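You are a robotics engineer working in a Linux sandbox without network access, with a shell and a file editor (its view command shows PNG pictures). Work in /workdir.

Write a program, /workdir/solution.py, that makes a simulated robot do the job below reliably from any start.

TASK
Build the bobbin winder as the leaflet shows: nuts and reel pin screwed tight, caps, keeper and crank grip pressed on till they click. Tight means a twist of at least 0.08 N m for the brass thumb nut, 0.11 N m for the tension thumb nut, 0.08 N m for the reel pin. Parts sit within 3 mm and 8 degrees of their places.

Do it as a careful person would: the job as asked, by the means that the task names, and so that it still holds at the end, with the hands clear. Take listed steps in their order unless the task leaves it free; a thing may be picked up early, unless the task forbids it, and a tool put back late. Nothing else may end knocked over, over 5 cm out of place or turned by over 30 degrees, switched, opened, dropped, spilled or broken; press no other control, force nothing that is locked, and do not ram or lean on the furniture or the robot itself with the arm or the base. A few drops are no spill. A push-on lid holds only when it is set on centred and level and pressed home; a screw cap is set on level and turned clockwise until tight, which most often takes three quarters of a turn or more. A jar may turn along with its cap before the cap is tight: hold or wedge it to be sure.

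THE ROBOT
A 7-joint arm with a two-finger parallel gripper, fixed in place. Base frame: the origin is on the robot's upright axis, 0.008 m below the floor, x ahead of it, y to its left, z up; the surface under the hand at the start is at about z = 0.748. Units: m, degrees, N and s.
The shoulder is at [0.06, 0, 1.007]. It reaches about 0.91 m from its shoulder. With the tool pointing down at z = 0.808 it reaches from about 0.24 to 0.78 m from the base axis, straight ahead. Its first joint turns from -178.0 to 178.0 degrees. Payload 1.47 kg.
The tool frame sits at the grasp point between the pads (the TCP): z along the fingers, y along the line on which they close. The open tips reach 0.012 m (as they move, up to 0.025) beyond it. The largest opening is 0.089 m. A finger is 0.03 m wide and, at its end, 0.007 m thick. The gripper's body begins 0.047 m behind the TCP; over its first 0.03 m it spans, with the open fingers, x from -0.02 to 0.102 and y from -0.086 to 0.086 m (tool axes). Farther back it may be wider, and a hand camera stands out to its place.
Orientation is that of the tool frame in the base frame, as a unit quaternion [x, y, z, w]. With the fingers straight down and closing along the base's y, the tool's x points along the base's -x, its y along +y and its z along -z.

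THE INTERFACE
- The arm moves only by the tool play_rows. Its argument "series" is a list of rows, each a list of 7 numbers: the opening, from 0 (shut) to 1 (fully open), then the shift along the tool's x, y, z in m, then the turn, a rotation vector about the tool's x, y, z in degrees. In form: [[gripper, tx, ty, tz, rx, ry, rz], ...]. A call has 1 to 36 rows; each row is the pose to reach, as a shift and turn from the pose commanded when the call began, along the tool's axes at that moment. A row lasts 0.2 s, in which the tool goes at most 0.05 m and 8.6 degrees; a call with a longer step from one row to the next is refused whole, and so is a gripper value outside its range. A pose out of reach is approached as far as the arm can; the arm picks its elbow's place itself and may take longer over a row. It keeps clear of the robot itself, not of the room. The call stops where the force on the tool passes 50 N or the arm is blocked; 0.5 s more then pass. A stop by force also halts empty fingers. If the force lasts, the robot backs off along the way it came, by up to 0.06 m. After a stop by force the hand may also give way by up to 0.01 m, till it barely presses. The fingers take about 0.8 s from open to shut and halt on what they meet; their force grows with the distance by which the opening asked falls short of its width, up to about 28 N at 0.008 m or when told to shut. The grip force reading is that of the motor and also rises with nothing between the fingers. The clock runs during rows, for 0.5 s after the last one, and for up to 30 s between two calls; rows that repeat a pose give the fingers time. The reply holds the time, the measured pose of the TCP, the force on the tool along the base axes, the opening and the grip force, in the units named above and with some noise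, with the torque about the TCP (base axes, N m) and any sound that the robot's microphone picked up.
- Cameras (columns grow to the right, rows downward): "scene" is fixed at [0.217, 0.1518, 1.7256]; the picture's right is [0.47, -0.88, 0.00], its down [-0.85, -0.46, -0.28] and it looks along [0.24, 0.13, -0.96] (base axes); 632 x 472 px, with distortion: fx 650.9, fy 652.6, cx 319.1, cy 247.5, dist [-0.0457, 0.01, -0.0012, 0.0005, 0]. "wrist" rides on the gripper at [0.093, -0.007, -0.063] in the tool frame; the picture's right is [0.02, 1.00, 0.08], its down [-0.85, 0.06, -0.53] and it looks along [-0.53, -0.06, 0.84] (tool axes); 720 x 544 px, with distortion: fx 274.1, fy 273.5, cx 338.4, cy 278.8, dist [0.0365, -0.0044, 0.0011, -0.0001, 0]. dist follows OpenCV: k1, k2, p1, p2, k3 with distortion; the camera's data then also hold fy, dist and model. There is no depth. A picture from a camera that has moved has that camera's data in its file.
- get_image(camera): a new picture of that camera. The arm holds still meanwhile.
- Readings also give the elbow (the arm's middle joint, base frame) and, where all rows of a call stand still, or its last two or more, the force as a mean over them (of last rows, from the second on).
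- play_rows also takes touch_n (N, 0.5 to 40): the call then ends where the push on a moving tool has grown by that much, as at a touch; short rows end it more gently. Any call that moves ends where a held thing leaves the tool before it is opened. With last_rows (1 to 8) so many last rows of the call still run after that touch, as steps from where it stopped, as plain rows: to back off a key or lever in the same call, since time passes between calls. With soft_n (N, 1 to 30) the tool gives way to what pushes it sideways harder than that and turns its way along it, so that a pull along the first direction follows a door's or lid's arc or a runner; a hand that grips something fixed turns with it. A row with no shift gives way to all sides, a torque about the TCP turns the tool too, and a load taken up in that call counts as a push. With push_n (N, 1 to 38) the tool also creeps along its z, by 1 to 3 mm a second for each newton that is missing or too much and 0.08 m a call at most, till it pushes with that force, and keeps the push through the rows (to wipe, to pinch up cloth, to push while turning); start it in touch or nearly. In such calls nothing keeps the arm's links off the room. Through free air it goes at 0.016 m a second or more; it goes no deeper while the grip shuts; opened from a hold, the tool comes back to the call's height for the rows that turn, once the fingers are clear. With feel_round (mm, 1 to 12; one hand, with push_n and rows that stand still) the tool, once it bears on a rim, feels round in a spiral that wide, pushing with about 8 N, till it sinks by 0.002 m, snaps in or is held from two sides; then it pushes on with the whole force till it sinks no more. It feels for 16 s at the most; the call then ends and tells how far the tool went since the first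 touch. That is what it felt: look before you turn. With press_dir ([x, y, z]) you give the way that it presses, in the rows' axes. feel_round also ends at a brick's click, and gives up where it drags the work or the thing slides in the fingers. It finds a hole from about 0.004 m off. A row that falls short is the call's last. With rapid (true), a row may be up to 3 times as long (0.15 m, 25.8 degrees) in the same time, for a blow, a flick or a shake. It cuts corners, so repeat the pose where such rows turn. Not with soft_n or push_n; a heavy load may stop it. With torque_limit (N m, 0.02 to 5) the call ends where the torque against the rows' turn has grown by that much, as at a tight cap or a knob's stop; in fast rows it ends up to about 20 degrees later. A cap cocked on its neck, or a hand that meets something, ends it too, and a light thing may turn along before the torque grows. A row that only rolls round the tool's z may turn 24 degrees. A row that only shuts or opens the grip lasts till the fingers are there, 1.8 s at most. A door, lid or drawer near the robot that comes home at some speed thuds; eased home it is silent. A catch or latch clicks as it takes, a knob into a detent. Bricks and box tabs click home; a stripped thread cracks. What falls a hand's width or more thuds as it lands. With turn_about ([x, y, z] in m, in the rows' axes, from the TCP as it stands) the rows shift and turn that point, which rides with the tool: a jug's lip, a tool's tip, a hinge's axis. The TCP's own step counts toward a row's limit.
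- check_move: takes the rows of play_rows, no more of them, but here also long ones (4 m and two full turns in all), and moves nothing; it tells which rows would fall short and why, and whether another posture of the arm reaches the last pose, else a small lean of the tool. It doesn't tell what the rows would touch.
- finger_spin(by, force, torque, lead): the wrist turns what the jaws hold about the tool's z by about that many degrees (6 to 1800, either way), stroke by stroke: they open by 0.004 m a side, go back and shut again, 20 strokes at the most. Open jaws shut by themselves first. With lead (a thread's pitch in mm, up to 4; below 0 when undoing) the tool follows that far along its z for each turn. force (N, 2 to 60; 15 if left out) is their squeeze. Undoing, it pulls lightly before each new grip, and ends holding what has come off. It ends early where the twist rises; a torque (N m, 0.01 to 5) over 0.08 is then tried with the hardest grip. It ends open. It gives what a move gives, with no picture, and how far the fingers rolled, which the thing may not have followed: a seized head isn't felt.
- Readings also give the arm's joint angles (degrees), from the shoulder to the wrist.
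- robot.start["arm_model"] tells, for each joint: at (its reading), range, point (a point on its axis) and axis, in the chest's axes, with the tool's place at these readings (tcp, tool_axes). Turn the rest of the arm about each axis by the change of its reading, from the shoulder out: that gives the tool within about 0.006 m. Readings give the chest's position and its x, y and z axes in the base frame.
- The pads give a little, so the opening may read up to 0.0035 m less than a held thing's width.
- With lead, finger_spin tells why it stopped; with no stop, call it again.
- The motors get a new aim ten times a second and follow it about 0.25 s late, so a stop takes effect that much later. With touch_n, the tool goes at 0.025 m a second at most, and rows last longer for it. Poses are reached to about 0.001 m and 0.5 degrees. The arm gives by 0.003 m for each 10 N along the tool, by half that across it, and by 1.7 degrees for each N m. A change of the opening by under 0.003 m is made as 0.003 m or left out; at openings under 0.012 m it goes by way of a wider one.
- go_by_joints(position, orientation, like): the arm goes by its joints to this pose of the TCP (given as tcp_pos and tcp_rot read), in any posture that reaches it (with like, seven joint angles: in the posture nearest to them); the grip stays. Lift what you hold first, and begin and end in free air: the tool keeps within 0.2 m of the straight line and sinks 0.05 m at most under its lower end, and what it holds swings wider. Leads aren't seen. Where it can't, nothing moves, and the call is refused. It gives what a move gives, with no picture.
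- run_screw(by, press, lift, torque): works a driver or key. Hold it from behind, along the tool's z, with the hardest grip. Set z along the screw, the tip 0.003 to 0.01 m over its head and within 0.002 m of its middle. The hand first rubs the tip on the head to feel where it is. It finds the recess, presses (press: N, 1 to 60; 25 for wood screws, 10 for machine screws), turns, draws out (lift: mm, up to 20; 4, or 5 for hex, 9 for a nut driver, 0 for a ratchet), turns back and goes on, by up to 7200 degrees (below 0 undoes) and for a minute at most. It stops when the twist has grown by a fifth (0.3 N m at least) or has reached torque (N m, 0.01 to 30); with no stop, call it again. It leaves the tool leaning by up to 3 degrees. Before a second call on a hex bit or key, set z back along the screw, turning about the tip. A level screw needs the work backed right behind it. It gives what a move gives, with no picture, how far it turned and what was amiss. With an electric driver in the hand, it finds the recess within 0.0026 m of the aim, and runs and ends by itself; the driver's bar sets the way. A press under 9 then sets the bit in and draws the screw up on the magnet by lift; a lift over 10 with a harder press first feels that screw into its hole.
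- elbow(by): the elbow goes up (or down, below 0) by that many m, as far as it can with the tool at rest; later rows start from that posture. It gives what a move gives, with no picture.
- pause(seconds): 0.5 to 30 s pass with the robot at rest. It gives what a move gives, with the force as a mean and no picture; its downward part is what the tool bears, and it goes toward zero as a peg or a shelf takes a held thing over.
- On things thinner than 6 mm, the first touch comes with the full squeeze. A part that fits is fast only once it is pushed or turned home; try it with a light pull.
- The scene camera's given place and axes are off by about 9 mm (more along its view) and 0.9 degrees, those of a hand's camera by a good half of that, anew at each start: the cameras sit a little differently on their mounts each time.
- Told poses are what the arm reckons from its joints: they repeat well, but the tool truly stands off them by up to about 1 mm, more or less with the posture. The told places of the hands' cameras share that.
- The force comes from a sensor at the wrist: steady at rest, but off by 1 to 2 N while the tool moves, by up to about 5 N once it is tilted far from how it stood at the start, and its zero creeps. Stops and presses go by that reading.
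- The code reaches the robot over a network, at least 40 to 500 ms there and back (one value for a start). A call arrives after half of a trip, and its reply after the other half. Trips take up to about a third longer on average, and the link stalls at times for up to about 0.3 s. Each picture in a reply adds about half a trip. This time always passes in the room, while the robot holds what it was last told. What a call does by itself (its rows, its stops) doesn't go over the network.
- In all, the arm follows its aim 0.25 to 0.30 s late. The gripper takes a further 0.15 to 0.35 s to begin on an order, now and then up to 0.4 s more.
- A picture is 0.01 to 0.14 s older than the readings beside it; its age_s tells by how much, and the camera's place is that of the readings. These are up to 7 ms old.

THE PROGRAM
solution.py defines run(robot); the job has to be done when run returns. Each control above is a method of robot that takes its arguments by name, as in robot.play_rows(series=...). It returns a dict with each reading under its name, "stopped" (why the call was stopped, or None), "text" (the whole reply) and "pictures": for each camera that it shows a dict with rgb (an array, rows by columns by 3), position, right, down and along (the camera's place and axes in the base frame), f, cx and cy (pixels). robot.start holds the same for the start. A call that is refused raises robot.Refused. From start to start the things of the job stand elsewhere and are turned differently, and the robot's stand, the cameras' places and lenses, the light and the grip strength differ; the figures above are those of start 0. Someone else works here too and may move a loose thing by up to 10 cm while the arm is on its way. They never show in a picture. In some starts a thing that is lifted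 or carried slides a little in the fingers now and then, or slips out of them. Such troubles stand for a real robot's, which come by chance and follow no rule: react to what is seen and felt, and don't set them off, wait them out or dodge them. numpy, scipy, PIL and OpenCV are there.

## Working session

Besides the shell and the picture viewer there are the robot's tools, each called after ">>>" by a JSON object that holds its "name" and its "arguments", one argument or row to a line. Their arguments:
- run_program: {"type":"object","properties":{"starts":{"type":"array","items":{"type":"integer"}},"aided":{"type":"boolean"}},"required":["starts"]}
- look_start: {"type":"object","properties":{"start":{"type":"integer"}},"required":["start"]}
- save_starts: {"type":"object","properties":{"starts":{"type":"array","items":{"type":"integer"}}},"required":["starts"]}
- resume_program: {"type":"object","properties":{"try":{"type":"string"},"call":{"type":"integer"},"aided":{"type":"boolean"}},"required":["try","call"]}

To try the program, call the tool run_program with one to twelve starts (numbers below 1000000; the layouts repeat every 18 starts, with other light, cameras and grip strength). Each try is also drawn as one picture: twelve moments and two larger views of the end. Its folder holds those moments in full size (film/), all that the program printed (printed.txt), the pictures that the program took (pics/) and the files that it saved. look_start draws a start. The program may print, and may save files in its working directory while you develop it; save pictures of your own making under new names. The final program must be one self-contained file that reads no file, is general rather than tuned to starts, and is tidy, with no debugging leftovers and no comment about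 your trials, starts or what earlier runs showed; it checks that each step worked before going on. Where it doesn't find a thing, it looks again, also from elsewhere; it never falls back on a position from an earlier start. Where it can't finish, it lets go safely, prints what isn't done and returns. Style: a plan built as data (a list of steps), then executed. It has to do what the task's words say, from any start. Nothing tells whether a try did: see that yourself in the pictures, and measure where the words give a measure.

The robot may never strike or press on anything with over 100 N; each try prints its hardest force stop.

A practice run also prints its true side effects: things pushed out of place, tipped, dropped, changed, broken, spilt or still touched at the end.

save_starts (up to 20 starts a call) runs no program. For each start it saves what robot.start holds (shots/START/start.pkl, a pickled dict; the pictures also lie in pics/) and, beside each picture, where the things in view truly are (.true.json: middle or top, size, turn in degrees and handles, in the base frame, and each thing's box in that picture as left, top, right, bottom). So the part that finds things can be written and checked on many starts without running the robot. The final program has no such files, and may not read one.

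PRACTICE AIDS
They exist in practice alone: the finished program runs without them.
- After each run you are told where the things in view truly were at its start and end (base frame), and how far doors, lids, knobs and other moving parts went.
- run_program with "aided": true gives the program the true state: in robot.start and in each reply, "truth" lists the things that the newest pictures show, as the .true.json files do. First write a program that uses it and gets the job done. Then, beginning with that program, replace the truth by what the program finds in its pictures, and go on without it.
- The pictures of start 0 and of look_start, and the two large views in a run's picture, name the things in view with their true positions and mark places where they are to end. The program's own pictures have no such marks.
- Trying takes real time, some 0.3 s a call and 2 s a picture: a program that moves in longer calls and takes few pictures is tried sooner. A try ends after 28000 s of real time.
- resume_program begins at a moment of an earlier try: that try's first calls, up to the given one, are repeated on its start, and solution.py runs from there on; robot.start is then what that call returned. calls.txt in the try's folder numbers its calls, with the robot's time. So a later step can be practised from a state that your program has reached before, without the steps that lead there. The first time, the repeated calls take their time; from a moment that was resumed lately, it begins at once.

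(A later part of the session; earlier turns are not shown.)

View /workdir/v/a.png

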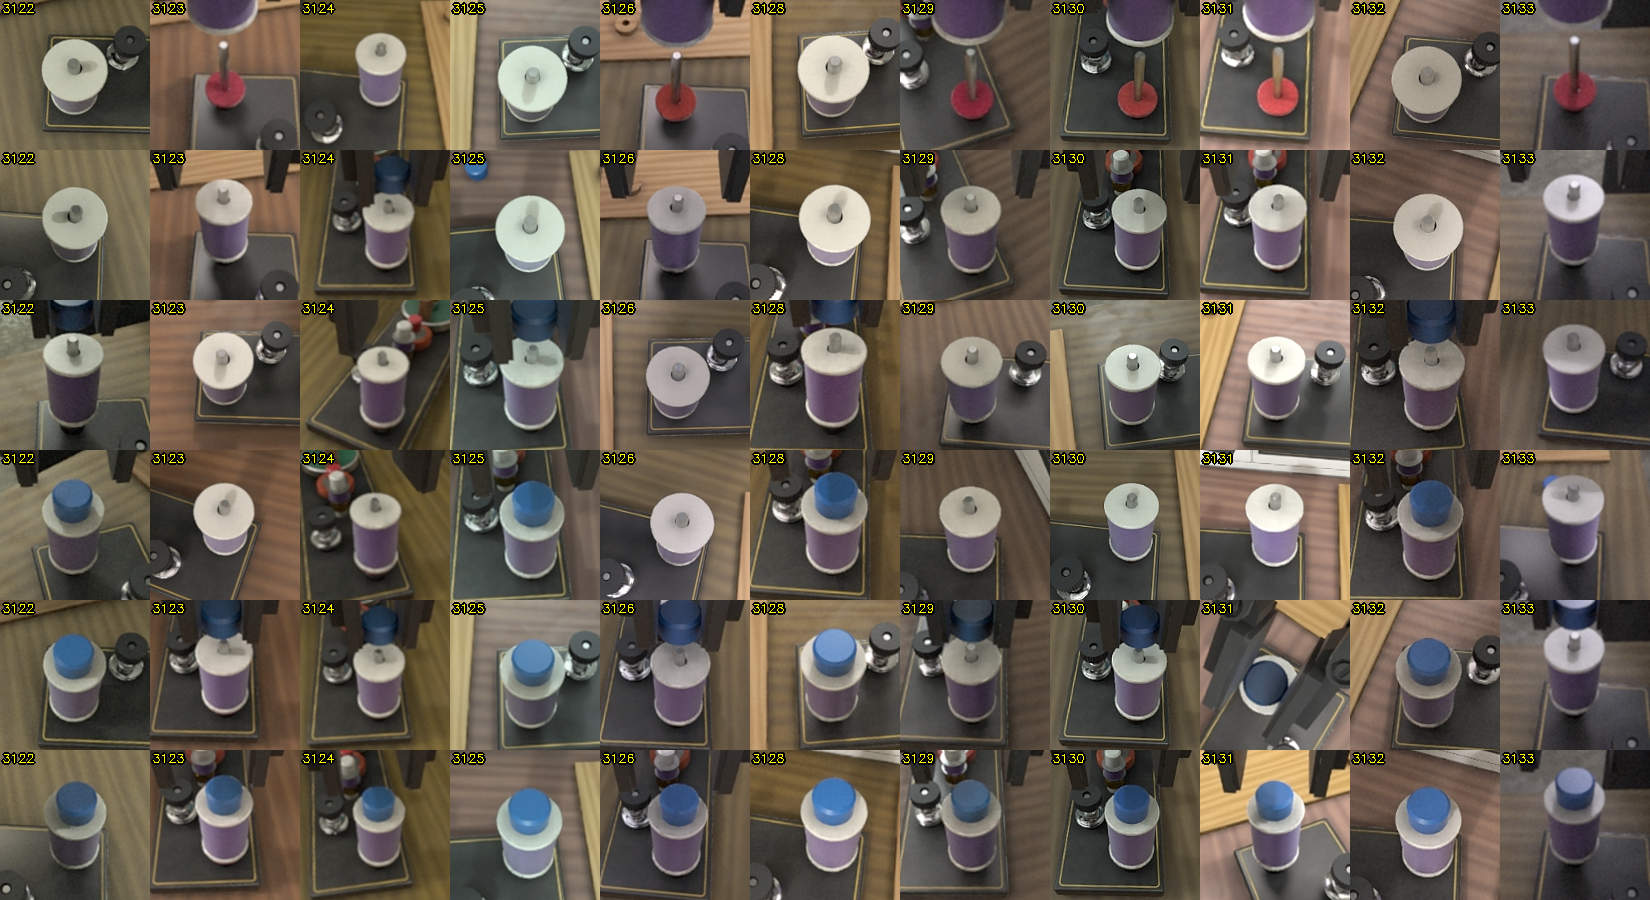

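```bash
cd /workdir && cat src/j_bench.py src/k_grasp.py
```

```text
# ---- Keeping track of the table ----

ROUGH_TABLE = 0.748
WORKING_REACH = 0.75
# A height of the TCP over the table at which the fingers pass over every part.
HIGH = 0.125
# The score from which a sighting needs no second look.
SURE = 0.4
NUDGES = lattice(np.arange(-2, 2.1), np.arange(-2, 2.1), [0])
# Places to take pictures of, behind and left of the middle of the leaflet's lower edge.
SURVEY = [(-0.30, -0.24), (-0.17, -0.24), (-0.05, -0.24), (0.06, -0.28), (-0.05, -0.08), (-0.17, -0.08), (-0.30, -0.08),
          (-0.30, 0.08), (-0.17, 0.08), (-0.05, 0.08), (0.06, 0.26), (-0.05, 0.24), (-0.17, 0.24), (-0.30, 0.24)]
# The tilts at which parts come to rest, besides upright.
TILTS = {"crank grip": (90, 180), "idler cap": (45, 90, 180), "bobbin keeper": (45, 90, 180), "reel cap": (25, 90, 180),
         "hand wheel": (7, 15, 162), "idler wheel": (15, 90, 165, 180), "spindle pulley": (25, 90, 110),
         "reel pin": (90, 95, 101), "tension disc": (20, 40), "felt washer": (20, 40), "thread reel": (15, 90)}
# Views of the base for calibrating the camera: heading against the base's bearing, pitch, outward shift and height.
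CALIBRATION_VIEWS = [(-20, 0, -0.04, 0.22), (-75, 0, -0.03, 0.16), (-170, 0, -0.08, 0.17), (75, 0, -0.03, 0.16),
                     (20, 25, -0.04, 0.15), (20, -20, -0.03, 0.18)]


class Bench:
    """What is known of the table and the things on it, and the ways of finding out more."""

    def __init__(self, arm):
        self.arm, self.mount, self.white = arm, np.zeros(6), np.full(3, 160.0)
        self.base, self.stands, self.boards, self.pedestals = None, [], [], []
        self.loose, self.missing, self.built, self.views, self.in_vain = [], [], [], [], []

    def look(self):
        view = self.arm.picture(self.mount)
        view.white, view.screens = self.white, self.stands
        return view

    def assembly(self, base=None):
        """The posts, and the parts built onto them so far."""
        base = base or self.base
        return [Body(name, base.place(local), UP, base.scale) for name, local in [*POSTS.items(), *self.built]]

    def ground(self, points, margin=MM):
        """The height of the table, a board or the plate under these points."""
        rise = PLATE[2] * (self.base.beyond(points) < margin)
        for board in self.boards:
            rise = np.maximum(rise, BOARD * (board.beyond(points) < margin))
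        return self.base.table + rise * MM * self.base.scale

    def space(self, ignored=None, added=()):
        """The room that the known things leave to the hand."""
        points = [self.base.place(lattice(np.linspace(-110, 110, 38), np.linspace(-42, 42, 15), [-4]) / MM)]
        for body in [*self.assembly(), *self.loose, *self.pedestals, *added]:
            if body is not ignored:
                points.append(body.hull())
        for wheel in (body for body in self.loose if body.name == "hand wheel" and body is not ignored):
            points.append([wheel.at(26) + 0.8 * wheel.radius * level(angle) for angle in range(0, 360, 10)])
        return Space(self.arm, self.stands, self.base.table, self.ground, np.vstack(points))

    def find_base(self):
        """Looks round for the winder's base, calibrates the camera on it, and finds the leaflet behind it.

        From afar the gold line may blend into the table, so each round asks for less of it; the close views decide."""
        for least, toward in itertools.product((95, 70, 50), (0, 40, -40, 20, -20)):
            self.arm.swing_to(0.38 * level(toward) + 1.05 * UP, toward - 20)
            views = [self.look()]
            middle = 0.5 * level(toward) + (ROUGH_TABLE + 0.01) * UP
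            base = spot_base(views[0], middle, (0.45, 0.55), range(0, 180, 3), (0.92, 1, 1.08), least)
            if base is None or apart(base.top, 0) > WORKING_REACH:
                continue
            for heading, pitch, outward, height in CALIBRATION_VIEWS:
                ahead = bearing(base.top)
                self.arm.swing_to(np.r_[base.top[:2], ROUGH_TABLE + height] + outward * level(ahead), ahead + heading, pitch)
                views.append(self.look())
            base, mount, agreeing = calibrate(views, base._replace(top=np.r_[base.top[:2], middle[2]]))
            leaflet = find_leaflet(views, base) if (agreeing > 50).sum() >= 5 else None
            if leaflet:
                break
        else:
            raise Trouble("the winder's base and its leaflet were not found")
        self.mount, self.white = mount, paper_colour(views, leaflet)
        self.stands += [leaflet] + find_neighbours(views, leaflet)
        for view in views:
            view.white = self.white
        self.base = self.right_way_round(views[1:], base)

    def right_way_round(self, views, base):
        """The base, turned end for end if its posts fit the pictures better so."""
        return max(base, base._replace(yaw=base.yaw + 180),
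                   key=lambda way: sum(agreement(views, body)[0] for body in self.assembly(way)))

    def feel_plate(self):
        """Touches the plate, and sets the heights that the camera gives by it."""
        self.arm.grip(0.012)
        space, spot = self.space(), self.base.place(BARE_PLATE[0])
        poses = [(spot + (tip_reach(self.arm.width) + 0.010) * UP, facing(heading)) for heading in range(0, 360, 10)]
        pose = space.pick_of(poses, finger_boxes(self.arm.width), least=0.005)
        if pose:
            self.arm.follow(space.route(pose, space.table + HIGH))
            self.arm.creep(pose[0] - 0.018 * UP, pose[1], 3, MM)
            error = self.arm.tcp[2] - tip_reach(self.arm.width) - spot[2]
            if self.arm.stopped and abs(error) < 0.004:
                self.mount[2] -= error
                self.base = self.base._replace(top=self.base.top + error * UP)
                self.stands[:] = [stand._replace(foot=stand.foot + error * UP) for stand in self.stands]

    def view_of(self, target, distance, heading=None, slant=18):
        """Takes a picture of a place, if the hand can get there; as far as may be, toward that heading and at that slant."""
        space, now = self.space(), heading_and_pitch(self.arm.tool)[0]
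        options = np.array(list(itertools.product(range(0, 360, 15), (0, -20, -40, 20), (6, 18, 33), (0, 0.03, 0.06, 0.12))))
        toward, pitch, angle, further = options.T
        R = np.array([facing(*angles) for angles in options[:, :2]])
        sight = np.column_stack([-np.tan(np.radians(angle)), 0 * angle, 1 + 0 * angle]) * (distance + further[:, None])
        p = target - (R @ (sight + self.arm.camera)[..., None])[..., 0]
        q, fine = space.postures(p, R)
        fine &= p[:, 2] > space.table + (0.045 if self.boards else HIGH - 0.012)
        costs = (np.abs(wrap(toward - now)) / 200 if heading is None else np.abs(wrap(toward - heading)) / 25)
        costs += space.awkwardness(q, 1.0) + np.abs(pitch) / 15 + np.abs(angle + pitch - slant) / 30 + further / 0.04
        fingers = finger_boxes(self.arm.width)
        fingers[:3, 0, 1] *= -1  # Nothing may stand between the fingers either.
        order = np.flatnonzero(fine)[np.argsort(costs[fine])]
        roomy = (k for k in order if space.clearance(p[[k]], R[[k]], fingers)[0] > 0.014)
        for k in itertools.islice(roomy, 3):
            way = space.route((p[k], R[k]), space.table + HIGH - 0.012)
            if way:
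                return [self.look()] if self.arm.play(self.arm.through(way)) else []
        return []

    def views_round(self, target, distance, headings):
        return [view for heading in headings for view in self.view_of(target, distance, heading, 33)]

    def survey(self, aside):
        """Pictures of the whole table, from above the tallest of the parts and so far aside from the usual places."""
        return [view for deep, along in SURVEY for view in self.view_of(self.stands[0].place(deep, along + aside), 0.18)]

    def follow_base(self, views):
        """Takes up small shifts of the base; tells whether it is still about where it was."""
        screened = [view.past(self.assembly()) for view in views]
        base, _, agreeing = fit_base(screened, self.base, 3, (6, 3, 2))
        if sum(trace_gold_line(view, base, 2)[0][SHORT_SIDES].sum() for view in screened) < 12:
            base = self.slid_lengthwise(views, base)
        if agreeing.max(initial=0) < 30 or apart(base.top, self.base.top) > 0.006:
            return False
        self.base = base
        return True

    def slid_lengthwise(self, views, base):
        """The base, slid along itself till what stands on it fits the pictures; for when they don't show its ends."""
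        shifts, bodies = np.outer(np.arange(-8, 8.1, 0.25) * MM, level(base.yaw)), self.assembly(base)
        scores = -np.linalg.norm(shifts, axis=1)
        for view, body in itertools.product(views, bodies):
            points, tangents = body.edges(view.eye)
            seen = view.past([other for other in bodies if other is not body]).sees(points)
            if seen.sum() >= 8:
                scores += seen.sum() * edge_agreement(view, points[seen], tangents[seen], shifts)
        return base._replace(top=base.top + shifts[scores.argmax()])

    def find_base_again(self):
        """Looks from high up for a base that has been moved."""
        for distance, half_size, least in ((0.20, 0.25, 95), (0.30, 0.35, 70)):
            for view in self.view_of(self.base.top, distance, self.base.yaw + 90) or self.view_of(self.base.top, distance):
                yaws = self.base.yaw + np.arange(-90, 90, 3)
                base = spot_base(view, self.base.top, (half_size,) * 2, yaws, [self.base.scale], least)
                if base:
                    base = fit_base([view], base._replace(top=np.r_[base.top[:2], self.base.top[2]]), 3)[0]
                    self.base = self.right_way_round([view], base)
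                    return
        raise Trouble("the base was not found again")

    def unclaimed(self, points):
        """Whether nothing that is known stands at these points."""
        return np.all([stand.distance(points) > 2 * MM for stand in self.stands]
                      + [apart(points, body.middle) > body.radius + MM for body in self.assembly() + self.loose], 0)

    def plan(self, middle, half_sizes):
        on_table = np.r_[middle[:2], self.base.table]
        return Plan(self.views, on_table, self.stands[0].heading, half_sizes, self.unclaimed, self.ground)

    def sightings(self, plan, names, count):
        """Places where these parts may be. One that seems to stand may lie there; any other is sought in all poses."""
        scale = self.base.scale
        sightings = [sighting for name in set(names) for sighting in spot_upright(plan, name, scale, count)]
        standing = [body for _, body in share_out(sightings, names, SURE)
                    if "wood" not in body.shape.finishes and not self.on_an_edge(body)]
        for body in standing:
            lying = spot_fallen(plan, body.name, scale, [np.r_[body.middle[:2], self.base.table]], [90])
            sightings += [Sighting(0.87 * score, other) for score, other in lying if 70 < other.tilt < 110]
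        for name in set(names) - {"pin holder"}:
            if names.count(name) > sum(body.name == name for body in standing):
                radius, _, finish = OUTLINES[name][1]
                heights = scale * (min(radius, 15) + np.array([-3, 0, BOARD, PLATE[2]]))
                for pattern in (plan.discs, partial(plan.rods, scale * RODS[name]) if name in RODS else plan.blots):
                    places = [place for place in plan.peaks(pattern, scale * radius, heights, finish)
                              if all(apart(place, body.middle) > body.radius + 2 * MM for body in standing)]
                    sightings += spot_fallen(plan, name, scale, places[:(count + 1) // 2], TILTS.get(name, (20, 45, 90)))
        return [Sighting(score * self.trust(plan, body), body) for score, body in sightings
                if score > SURE or sum(apart(body.middle, place) < 0.012 for place in self.in_vain) < 2]

    def trust(self, plan, body):
        """A sighting's weight. A part that is of wood and on wood, whose grain may pass for it, has to stand out in relief."""
        if body.name == "crank grip" and self.base.beyond(body.middle) > -body.radius:
            return 0.3 + 1.2 * max(plan.relief(body, count) for count in (3, 4))
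        return 1.0

    def on_an_edge(self, body):
        return any(-3 * MM < raised.beyond(body.middle) < body.radius + MM for raised in [self.base, *self.boards])

    def take_stock(self, plan):
        """Finds the missing parts in a plan, with a closer look wherever there is doubt."""
        sightings, visited = self.sightings(plan, self.missing, 14 if len(self.missing) > 3 else 6), []
        for _ in range(14):
            found = share_out(sightings, self.missing)
            weakest = {name: min([s.score for s in found if s.body.name == name], default=0) for name in self.missing}
            rivals = [s for s in sightings if s.score > max(0.7 * weakest[s.body.name], 0.1)
                      and all(apart(s.body.middle, body.middle) > body.radius + 0.012 for _, body in found)]
            doubts = [s for s in found if s.score < SURE or s.body.tilt > 0 or self.on_an_edge(s.body)
                      or len(best_views(self.views, s.body.middle)) < 2]
            doubts = [body for _, body in doubts + sorted(rivals, key=lambda s: -s.score)
                      if body.name != "pin holder" and all(apart(body.middle, place) > 0.015 for place in visited)]
            if not doubts:
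                break
            place, way = doubts[0].middle, bearing(doubts[0].axis) if doubts[0].tilt > 60 else self.stands[0].heading + 90
            self.loose, known = self.loose + [body for _, body in found], self.loose
            try:
                self.views += self.views_round(place, 0.11, (way, way + 180))
            finally:
                self.loose = known
            visited.append(place)
            names = {body.name for _, body in sightings if apart(body.middle, place) < 0.015}
            names |= {name for name, score in weakest.items() if score < SURE}
            sightings = [s for s in sightings if apart(s.body.middle, place) >= 0.015] + [
                s for name in names for s in self.sightings(self.plan(place, (0.05, 0.05)), [name], 3)
                if apart(s.body.middle, place) < 0.015]
        for _, body in share_out(sightings, self.missing, 0.2):
            self.missing.remove(body.name)
            self.loose.append(self.at_rest(body))
        self.missing = [name for name in self.missing if name != "pin holder"]

    def at_rest(self, body):
        """Tidies a sighting: which way up the part is, and just what it stands on."""
        if body.name in EITHER_WAY_UP and body.tilt > 90:
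            body = body.flipped()
        if body.name in CAPS:
            body = hole_end_first(self.views, body)
        if body.radius * np.radians(body.tilt) > 1.2 * MM:
            return body._replace(by_shaft=body.name == "reel pin")
        levels = self.base.table + MM * body.scale * np.array((0, BOARD, *HOLDERS.get(body.name, ())))
        if self.base.beyond(body.middle) < 0:
            levels = self.base.top[2:]
        foot = np.r_[body.middle[:2], levels[np.abs(levels - body.foot[2]).argmin()]]
        return fit_body(best_views(self.views, foot), body._replace(foot=foot, axis=UP), np.eye(3)[:2] * MM)

    def lose(self, body):
        self.missing += [other.name for other in self.loose if other is body and body.name != "pin holder"]
        self.loose = [other for other in self.loose if other is not body]

    def unbuild(self, name):
        self.missing += [other for other, _ in self.built if other == name]
        self.built = [entry for entry in self.built if entry[0] != name]

    def search(self, near=None, afresh=False, aside=0.0):
        """Takes new pictures, round a place or of the whole table, and corrects or renews what is known of the loose parts."""
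        if near is None:
            self.views, plan_area = self.survey(aside), (self.stands[0].place(-0.11, 0), (0.27, 0.40))
        else:
            near = np.r_[near[:2], self.base.table]
            places = [near + 0.06 * level(self.stands[0].heading + angle) for angle in (45, 135, 225, 315)]
            self.views, plan_area = [view for place in places for view in self.view_of(place, 0.18)], (near, (0.15, 0.15))
        self.follow_base(self.views)
        for body in list(self.loose):
            views = best_views(self.views, body.middle)
            if afresh or len(views) > 1 and body.name != "pin holder" and slide(views, body, NUDGES).score < 0.12:
                self.lose(body)
        bulky = [body for body in self.loose if body.name == "thread reel"]
        self.views = [view.past(bulky) for view in self.views]
        plan = self.plan(*plan_area)
        self.boards = self.boards or find_boards(plan)
        self.take_stock(plan)

    def crank_heading(self, views, wheel, name="crank pin"):
        """The way from the wheel's middle to its crank pin, or to the grip on it."""
        throws = CRANK_THROW * MM * wheel.scale * np.array([level(angle) for angle in range(0, 360, 2)]).reshape(-1, 9, 3)
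        score, pin = max((slide(views, Body(name, wheel.at(10) + arc[4], UP, wheel.scale), arc - arc[4]) for arc in throws),
                         key=lambda sighting: sighting.score)
        if score < 0.07:
            raise Trouble(f"the {name} was not seen")
        way = bearing(pin.foot - wheel.foot)
        return bearing(fit_body(views, pin, [level(way + 90) * MM]).foot - wheel.foot)

    def free_spots(self, near, radius, pale):
        """Flat, open places on and between the boards, the handiest first. A pale part shows best on the winder's plate."""
        ends, ahead = [board.middle for board in self.boards], level(self.stands[0].heading)
        spots = (np.linspace(*ends, 30)[:, None] + np.outer(np.linspace(-0.11, 0.11, 15), ahead)).reshape(-1, 3)
        room = np.min([self.base.beyond(spots), self.stands[0].distance(spots) - 0.02]
                      + [np.abs(board.beyond(spots)) + 0.004 for board in self.boards]
                      + [apart(spots, body.middle) - body.radius for body in self.loose + self.pedestals], 0) - radius
        spots[:, 2] = self.ground(spots)
        order = np.argsort(apart(spots, near) + 0.5 * np.abs(apart(spots, 0) - 0.5) + 0.3 * ramp(room, 0.04, 0.01))
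        on_plate = [spot for spot in self.base.place(BARE_PLATE)
                    if pale and all(apart(spot, body.middle) > body.radius + 0.025 for body in self.loose)]
        spots = spots[order][room[order] > 0.015][:160]
        return on_plate + list(spots[::1 + len(spots) // 40])


# ---- Grasps ----

# Half the width of a pad.
PAD = 0.015
# How much wider than a part the fingers open to go round it.
SLACK = 0.010
# The least and the most that the hand can pitch close to the table.
PITCHES = (-60, 24)
# How far a part is lifted before it is carried.
LIFT = 0.025
Grasp = namedtuple("Grasp", "pose hold slack")


def grip_width(body):
    return 2 * body.band[0] * MM * body.scale


def fingers_round(body, slack=SLACK):
    return finger_boxes(grip_width(body) + slack, grip_width(body))


def tip_corners(body, slack=SLACK):
    """Points on the ends of the fingers, both shut on a part and opened round it."""
    half = grip_width(body) / 2 / MM + np.array([1, slack / 2 / MM + 8])
    return lattice((-15, 0, 15), np.r_[half, -half], [tip_reach(grip_width(body)) / MM])


def bounds(body):
    """A box round a body."""
    points = body.hull()
    return np.array([[points.min(0), points.max(0)]])


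def leeway(hold):
    """The further room (mm) that a long part needs below it, in case it slides down between the fingers."""
    return max(hold.band[2] - hold.band[1] - 10, 0)


def room_for(hold):
    """A box round a carried part."""
    return bounds(hold) + [[0], [leeway(hold) * MM]] * UP


def squared(hold):
    """A part between the fingers as it lies once they have shut on it."""
    return hold.posed(hold.middle * [1, 0, 1], hold.axis * [1, 0, 1])


def pitch_for(hold, tilt=0.0):
    """The pitch of the hand, nearest to straight down, at which a held part has that tilt."""
    upright = np.degrees(np.arctan2(-hold.axis[0], -hold.axis[2]))
    return min(wrap(upright + tilt), wrap(upright - tilt), key=abs)


def best_pitch(hold, tilt):
    """The nearest that the hand can come to that pitch close to the table."""
    return np.clip(pitch_for(hold, tilt), PITCHES[0] - 36 * hold.by_shaft, PITCHES[1])


def hover(grasp):
    """The pose short of a grasp from which the fingers slide round the part."""
    p, R = grasp.pose
    return p - R[:, 2] * (tip_reach(grip_width(grasp.hold)) - bounds(grasp.hold)[0, 0, 2] + 0.016), R


def lean_left(hold, tilt):
    """How far a held part stays from that tilt at the hand's best pitch, as a share of what it would fall back from."""
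    lean = pitch_for(hold, tilt) - best_pitch(hold, tilt)
    return abs(lean / (tilt - np.degrees(np.arctan2(grip_width(hold), hold.height))))


def can_rest(hold, tilt):
    """Whether a held part can be set down at that tilt without the fingers touching down first."""
    tips, part = ((points @ facing(0, best_pitch(hold, tilt))[2]).min() for points in (tip_corners(hold), hold.hull()))
    return lean_left(hold, tilt) < 0.72 and tips > part - 0.0015 * (hold.height < 0.005)


def approaches(body, tilt):
    """Yields the tool's axes, with a cost, in which a part can be taken so as to be set down at that tilt."""
    if 1 < body.tilt < 179:
        headings = {bearing(body.axis) + side + skew: abs(skew) / 4 for side in (0, 180) for skew in (0, -7, 7, -14, 14)}
    else:
        headings = dict.fromkeys(range(0, 360, 10), 0.0)
    for (heading, cost), pitch in itertools.product(headings.items(), range(PITCHES[0], PITCHES[1], 10)):
        R = facing(heading, pitch)
        lean = lean_left(body.within(0, R), tilt)
        if lean < 0.7:
            yield R, cost + 6 * lean + (pitch != 0) + max(pitch / 10, -pitch / 20)


def grasps_with(space, body, tilt, slack):
    """Yields the grasps for which the fingers open by that slack, the best first."""
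    _, low, high = body.band
    half, tip, fingers = (high - low) / 2 * MM * body.scale, tip_reach(grip_width(body)), fingers_round(body, slack)
    seats = np.array([(x * MM, 0, tip - depth) for x in (0, -5, 5, -9, 9, -12, 12)
                      for depth in (half, *MM * np.array([-2, -1, 0, 0.5, 1, 2, 3, 4, 6, 8]))])
    R, costs = (np.array(column) for column in zip(*approaches(body, tilt)))
    p = body.at((low + high) / 2) - seats @ R.transpose(0, 2, 1)
    band = seats[:, None] + np.linspace(-half, half, 21)[:, None] * (body.axis @ R)[:, None, None]
    margin = np.minimum(PAD - np.abs(band[..., 0]), tip - band[..., 2])
    covered = (margin > -1e-5).mean(-1) * 2 * half
    corners = p[:, :, None] + (tip_corners(body, slack) @ R.transpose(0, 2, 1))[:, None]
    above = (corners[..., 2] - space.ground(corners)).min(-1)
    fine = (covered > min(0.003, 0.8 * half)) & (margin.max(-1) > min(0.25 * slack, 0.8 * half)) & (above > 0.2 * MM)
    if body.tilt == 0:
        fine &= corners[..., 2].min(-1) > body.at(min(low - 0.1, max(low - 1, 1.2)))[2]
    by_an_edge = sum((corners[..., 2] < space.ground(corners, gap)).any(-1) for gap in (2.5 * MM, 5 * MM))
    costs = (3 * ramp(covered, min(2 * half, 0.010), 0) + ramp(margin.max(-1), 0.005, 0.002) + 2 * ramp(above, 1.3 * MM, 0)
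             + 0.7 * by_an_edge + (np.abs(seats[:, 0]) + np.abs(tip - half - seats[:, 2]) / 2) / 0.015 + costs[:, None])
    costs = np.where(fine, costs, np.inf).reshape(len(R), 7, -1)
    turns, offsets = np.nonzero(np.isfinite(costs).any(2))
    depths = costs.argmin(2)[turns, offsets]
    p, R, costs = p[turns, offsets * costs.shape[2] + depths], R[turns], costs[turns, offsets, depths]
    if not len(p):
        return
    q, fine = space.postures(p, R)
    waiting = [(costs[k] + space.awkwardness(q[[k]], 1.0)[0], k, False) for k in np.flatnonzero(fine)]
    heapq.heapify(waiting)
    while waiting:
        _, k, checked = heapq.heappop(waiting)
        grasp = Grasp((p[k], R[k]), squared(body.within(p[k], R[k])), slack)
        if not checked:
            room = space.clearance(p[[k]], R[[k]], fingers)[0] if can_rest(grasp.hold, tilt) else 0.0
            if room > 0.5 * MM:
                heapq.heappush(waiting, (costs[k] + space.awkwardness(q[[k]], room)[0], k, True))
        elif space.allows([*between(grasp.pose, hover(grasp), 0.015), (p[k] + LIFT * UP, R[k])], fingers, 0.5 * MM).all():
            yield grasp


def grasps(space, body, tilt=0):
    """Yields the ways in which the hand can take a part so as to set it down at that tilt, the best first."""
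    for slack in (SLACK, 0.0039) if next(approaches(body, tilt), None) else ():
        yield from grasps_with(space, body, tilt, slack)


def way_to_drag(space, body):
    """Poses in which the shut finger tips draw a part away from what hems it in; None if they can't get onto it."""
    points, ways = body.hull(), []
    top = points[points[:, 2] > points[:, 2].max() - MM].mean(0)
    others = KDTree(space.points[space.points[:, 2] > points[:, 2].min(), :2])
    for way in range(0, 360, 15):
        shifts = np.outer(np.linspace(0, 0.03, 11), level(way))
        swept = points + shifts[:, None]
        room = np.minimum(others.query(swept[..., :2])[0], space.from_tall_things(swept)).min(1)
        climb = (space.ground(swept) - swept[..., 2]).max(1)
        if room.min() > min(room[0] - MM, 2 * MM) and climb[3:].max() < 3 * MM:
            ways.append((0.2 * apart(top + shifts[-1], space.stands[0].place(-0.17, 0)) - min(room[-1], 0.025), way, shifts))
    for (_, way, shifts), pitch, swing in itertools.product(sorted(ways), (0, -20, -40), (0, 180, 90, -90, 45, -45, 135, -135)):
        R = facing(way + swing, pitch)
        poses = [(top + shift - R @ [-(PAD - MM) * (pitch < 0), 0, tip_reach(0)], R) for shift in shifts]
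        if space.allows([*poses, (poses[0][0] + 0.015 * UP, R)], finger_boxes(0), 0.5 * MM).all():
            return poses
    return None
```

```bash
cd /workdir && cat runs/070_start3127/printed.txt; sed -n 340,400p runs/070_start3127/calls.txt | cut -c1-160; cat t81.py t82.py t83.py t74.py
```

```text
spindle pulley: the arm stopped short (stopped in row 6: the held thing left the tool; the commanded pose is now the measured one)
brass thumb nut: tight at 0.16 N m
crank grip: the crank grip is no longer where it was
crank grip: the crank grip could not be stood up
crank grip: the fingers met something on their way to the crank grip
crank grip: the fingers met something on their way to the crank grip
crank grip: the fingers did not close on the crank grip
crank grip: the crank grip is no longer where it was
crank grip: the fingers met something on their way to the crank grip
tension thumb nut: tight at 0.21 N m
reel pin: the fingers met something on their way to the reel pin
reel pin: the fingers met something on their way to the reel pin
reel pin: the reel pin was not found
reel pin: the fingers met something on their way to the reel pin
reel pin: the fingers met something on their way to the reel pin
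reel pin: the fingers met something on their way to the reel pin
reel pin: the fingers met something on their way to the reel pin
reel pin: the fingers met something on their way to the reel pin
reel pin: the fingers met something on their way to the reel pin
reel pin: the reel pin was not found
Stopped: the reel pin could not be fitted. Not done: reel pin, felt washer, thread reel, reel cap, the last look.
340 808.9 s play_rows
341 809.2 s get_image
342 811.6 s play_rows
343 813.6 s play_rows
344 819.0 s play_rows
345 822.6 s play_rows
346 822.8 s get_image
347 825.0 s play_rows
348 827.2 s play_rows
349 830.7 s play_rows
350 831.0 s get_image
351 836.6 s play_rows
352 838.0 s play_rows
353 838.2 s get_image
354 839.8 s play_rows
355 841.0 s play_rows
356 844.1 s play_rows
357 844.4 s get_image
358 847.5 s play_rows
359 847.7 s get_image
360 850.2 s play_rows
361 850.5 s get_image
362 853.6 s play_rows
363 853.9 s get_image
364 863.5 s play_rows
365 866.5 s play_rows
366 866.7 s get_image
367 872.6 s play_rows
368 872.9 s get_image
369 877.4 s play_rows
370 879.6 s play_rows
371 886.9 s play_rows
372 890.2 s play_rows
373 893.2 s play_rows
374 894.2 s play_rows
375 896.6 s play_rows
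376 898.8 s play_rows
377 901.9 s play_rows
378 902.1 s get_image
379 904.7 s play_rows
380 905.0 s get_image
381 907.4 s play_rows
382 907.7 s get_image
383 910.7 s play_rows
384 911.0 s get_image
385 919.1 s play_rows
386 919.4 s get_image
387 925.1 s play_rows
388 925.4 s get_image
389 929.9 s play_rows
390 932.1 s play_rows
391 939.3 s play_rows
392 942.6 s play_rows
393 945.6 s play_rows
394 946.6 s play_rows
395 949.0 s play_rows
396 951.3 s play_rows
397 954.5 s play_rows
398 954.7 s get_image
399 957.4 s play_rows
400 957.6 s get_image
from dev import *
vs=clean_views('070_start3127'); print(len(vs)); ims=[]
c=np.array([633,64,770])*MM; B=Body('thread reel',c,UP,1).posed(c)
sel=[v for v in vs if v.shows(v.project(c[None]),40)[0] and np.linalg.norm(v.eye-c)<.22]
print([v.n for v in sel])
save('a',grid([label(crop(sel[k],B,125,False,2.2),sel[k].n) for k in np.linspace(0,len(sel)-1,36).astype(int)],12))
from dev import *
vs=clean_views('070_start3127',380,1100); ims=[]
for v in vs:
    h,p=heading_and_pitch(v.tool)
    if v.tcp[2]<.79 and (abs(p)>3 or v.tcp[2]<.783): print(v.n,np.round(v.tcp*1e3),round(h),round(p),end=' | ')
c=np.array([655,140,740])*MM; B=Body('thread reel',c,UP,1).posed(c)
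sel=[v for v in vs if v.n in (404,409,426,447,468,489,515,539,560,570,586,598,602,625,630,646,671,681,696,718,725,735,757,765,777,780,795,809,816,827,851,859,876,889,902,916,931,949)]
save('a',grid([label(crop(v,B,125,False,2.6),v.n) for v in sel],13))
from dev import *
vs=clean_views('070_start3127'); calls=[l.split() for l in open('runs/070_start3127/calls.txt')]; k=0; s=''
for c in calls:
    if c[3]=='get_image':
        v=vs[k]; k+=1; h,p=heading_and_pitch(v.tool)
        if 385<=v.n<=430 or 755<=v.n<=795: print(s,'#',c[0],c[1],'pic',v.n,np.round(v.tcp*1e3),round(h),round(p))
        s=''
    else: s+=c[3][0]+str(round(float(c[1])-t,1) if k else '')+' '
    t=float(c[1])
from dev import *
def bench_of(run):
    vs=clean_views(run,0,80); nf=sum(abs(v.tcp[2]-1.05)<.015 for v in vs); cv=vs[nf-1:nf+6]; toward=round(bearing(cv[0].tcp)/20)*20
    middle=0.5*level(toward)+(ROUGH_TABLE+.01)*UP
    base=spot_base(cv[0],middle,(.45,.55),range(0,180,3),(.92,1,1.08),70)
    base,mount,ag=calibrate(cv,base._replace(top=np.r_[base.top[:2],middle[2]])); lf=find_leaflet(cv,base)
    b=Bench(None); b.mount,b.white=mount,paper_colour(cv,lf); b.stands+=[lf]+find_neighbours(cv,lf)
    for v in vs: v.correct(mount); v.white=b.white; v.screens=b.stands
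    b.base=b.right_way_round(cv[1:],base); b.views=vs[nf+6:nf+20]; b.all=vs[nf+6:]; b.follow_base(b.views)
    return b
if __name__=='__main__':
    b=bench_of('067_start3999'); plan=b.plan(b.stands[0].place(-0.11, 0), (0.27, 0.40)); b.boards=find_boards(plan)
    K=np.array([674,288,743])*MM; print(b.white,b.base,b.stands[0],b.stands[0].distance(K),b.stands[0].distance(np.r_[K[:2],b.base.table]),b.stands[0].local(K))
    for s in b.sightings(plan,['bobbin keeper'],14): print(round(s.score,2),s.body.middle*1e3,round(s.body.tilt))
```

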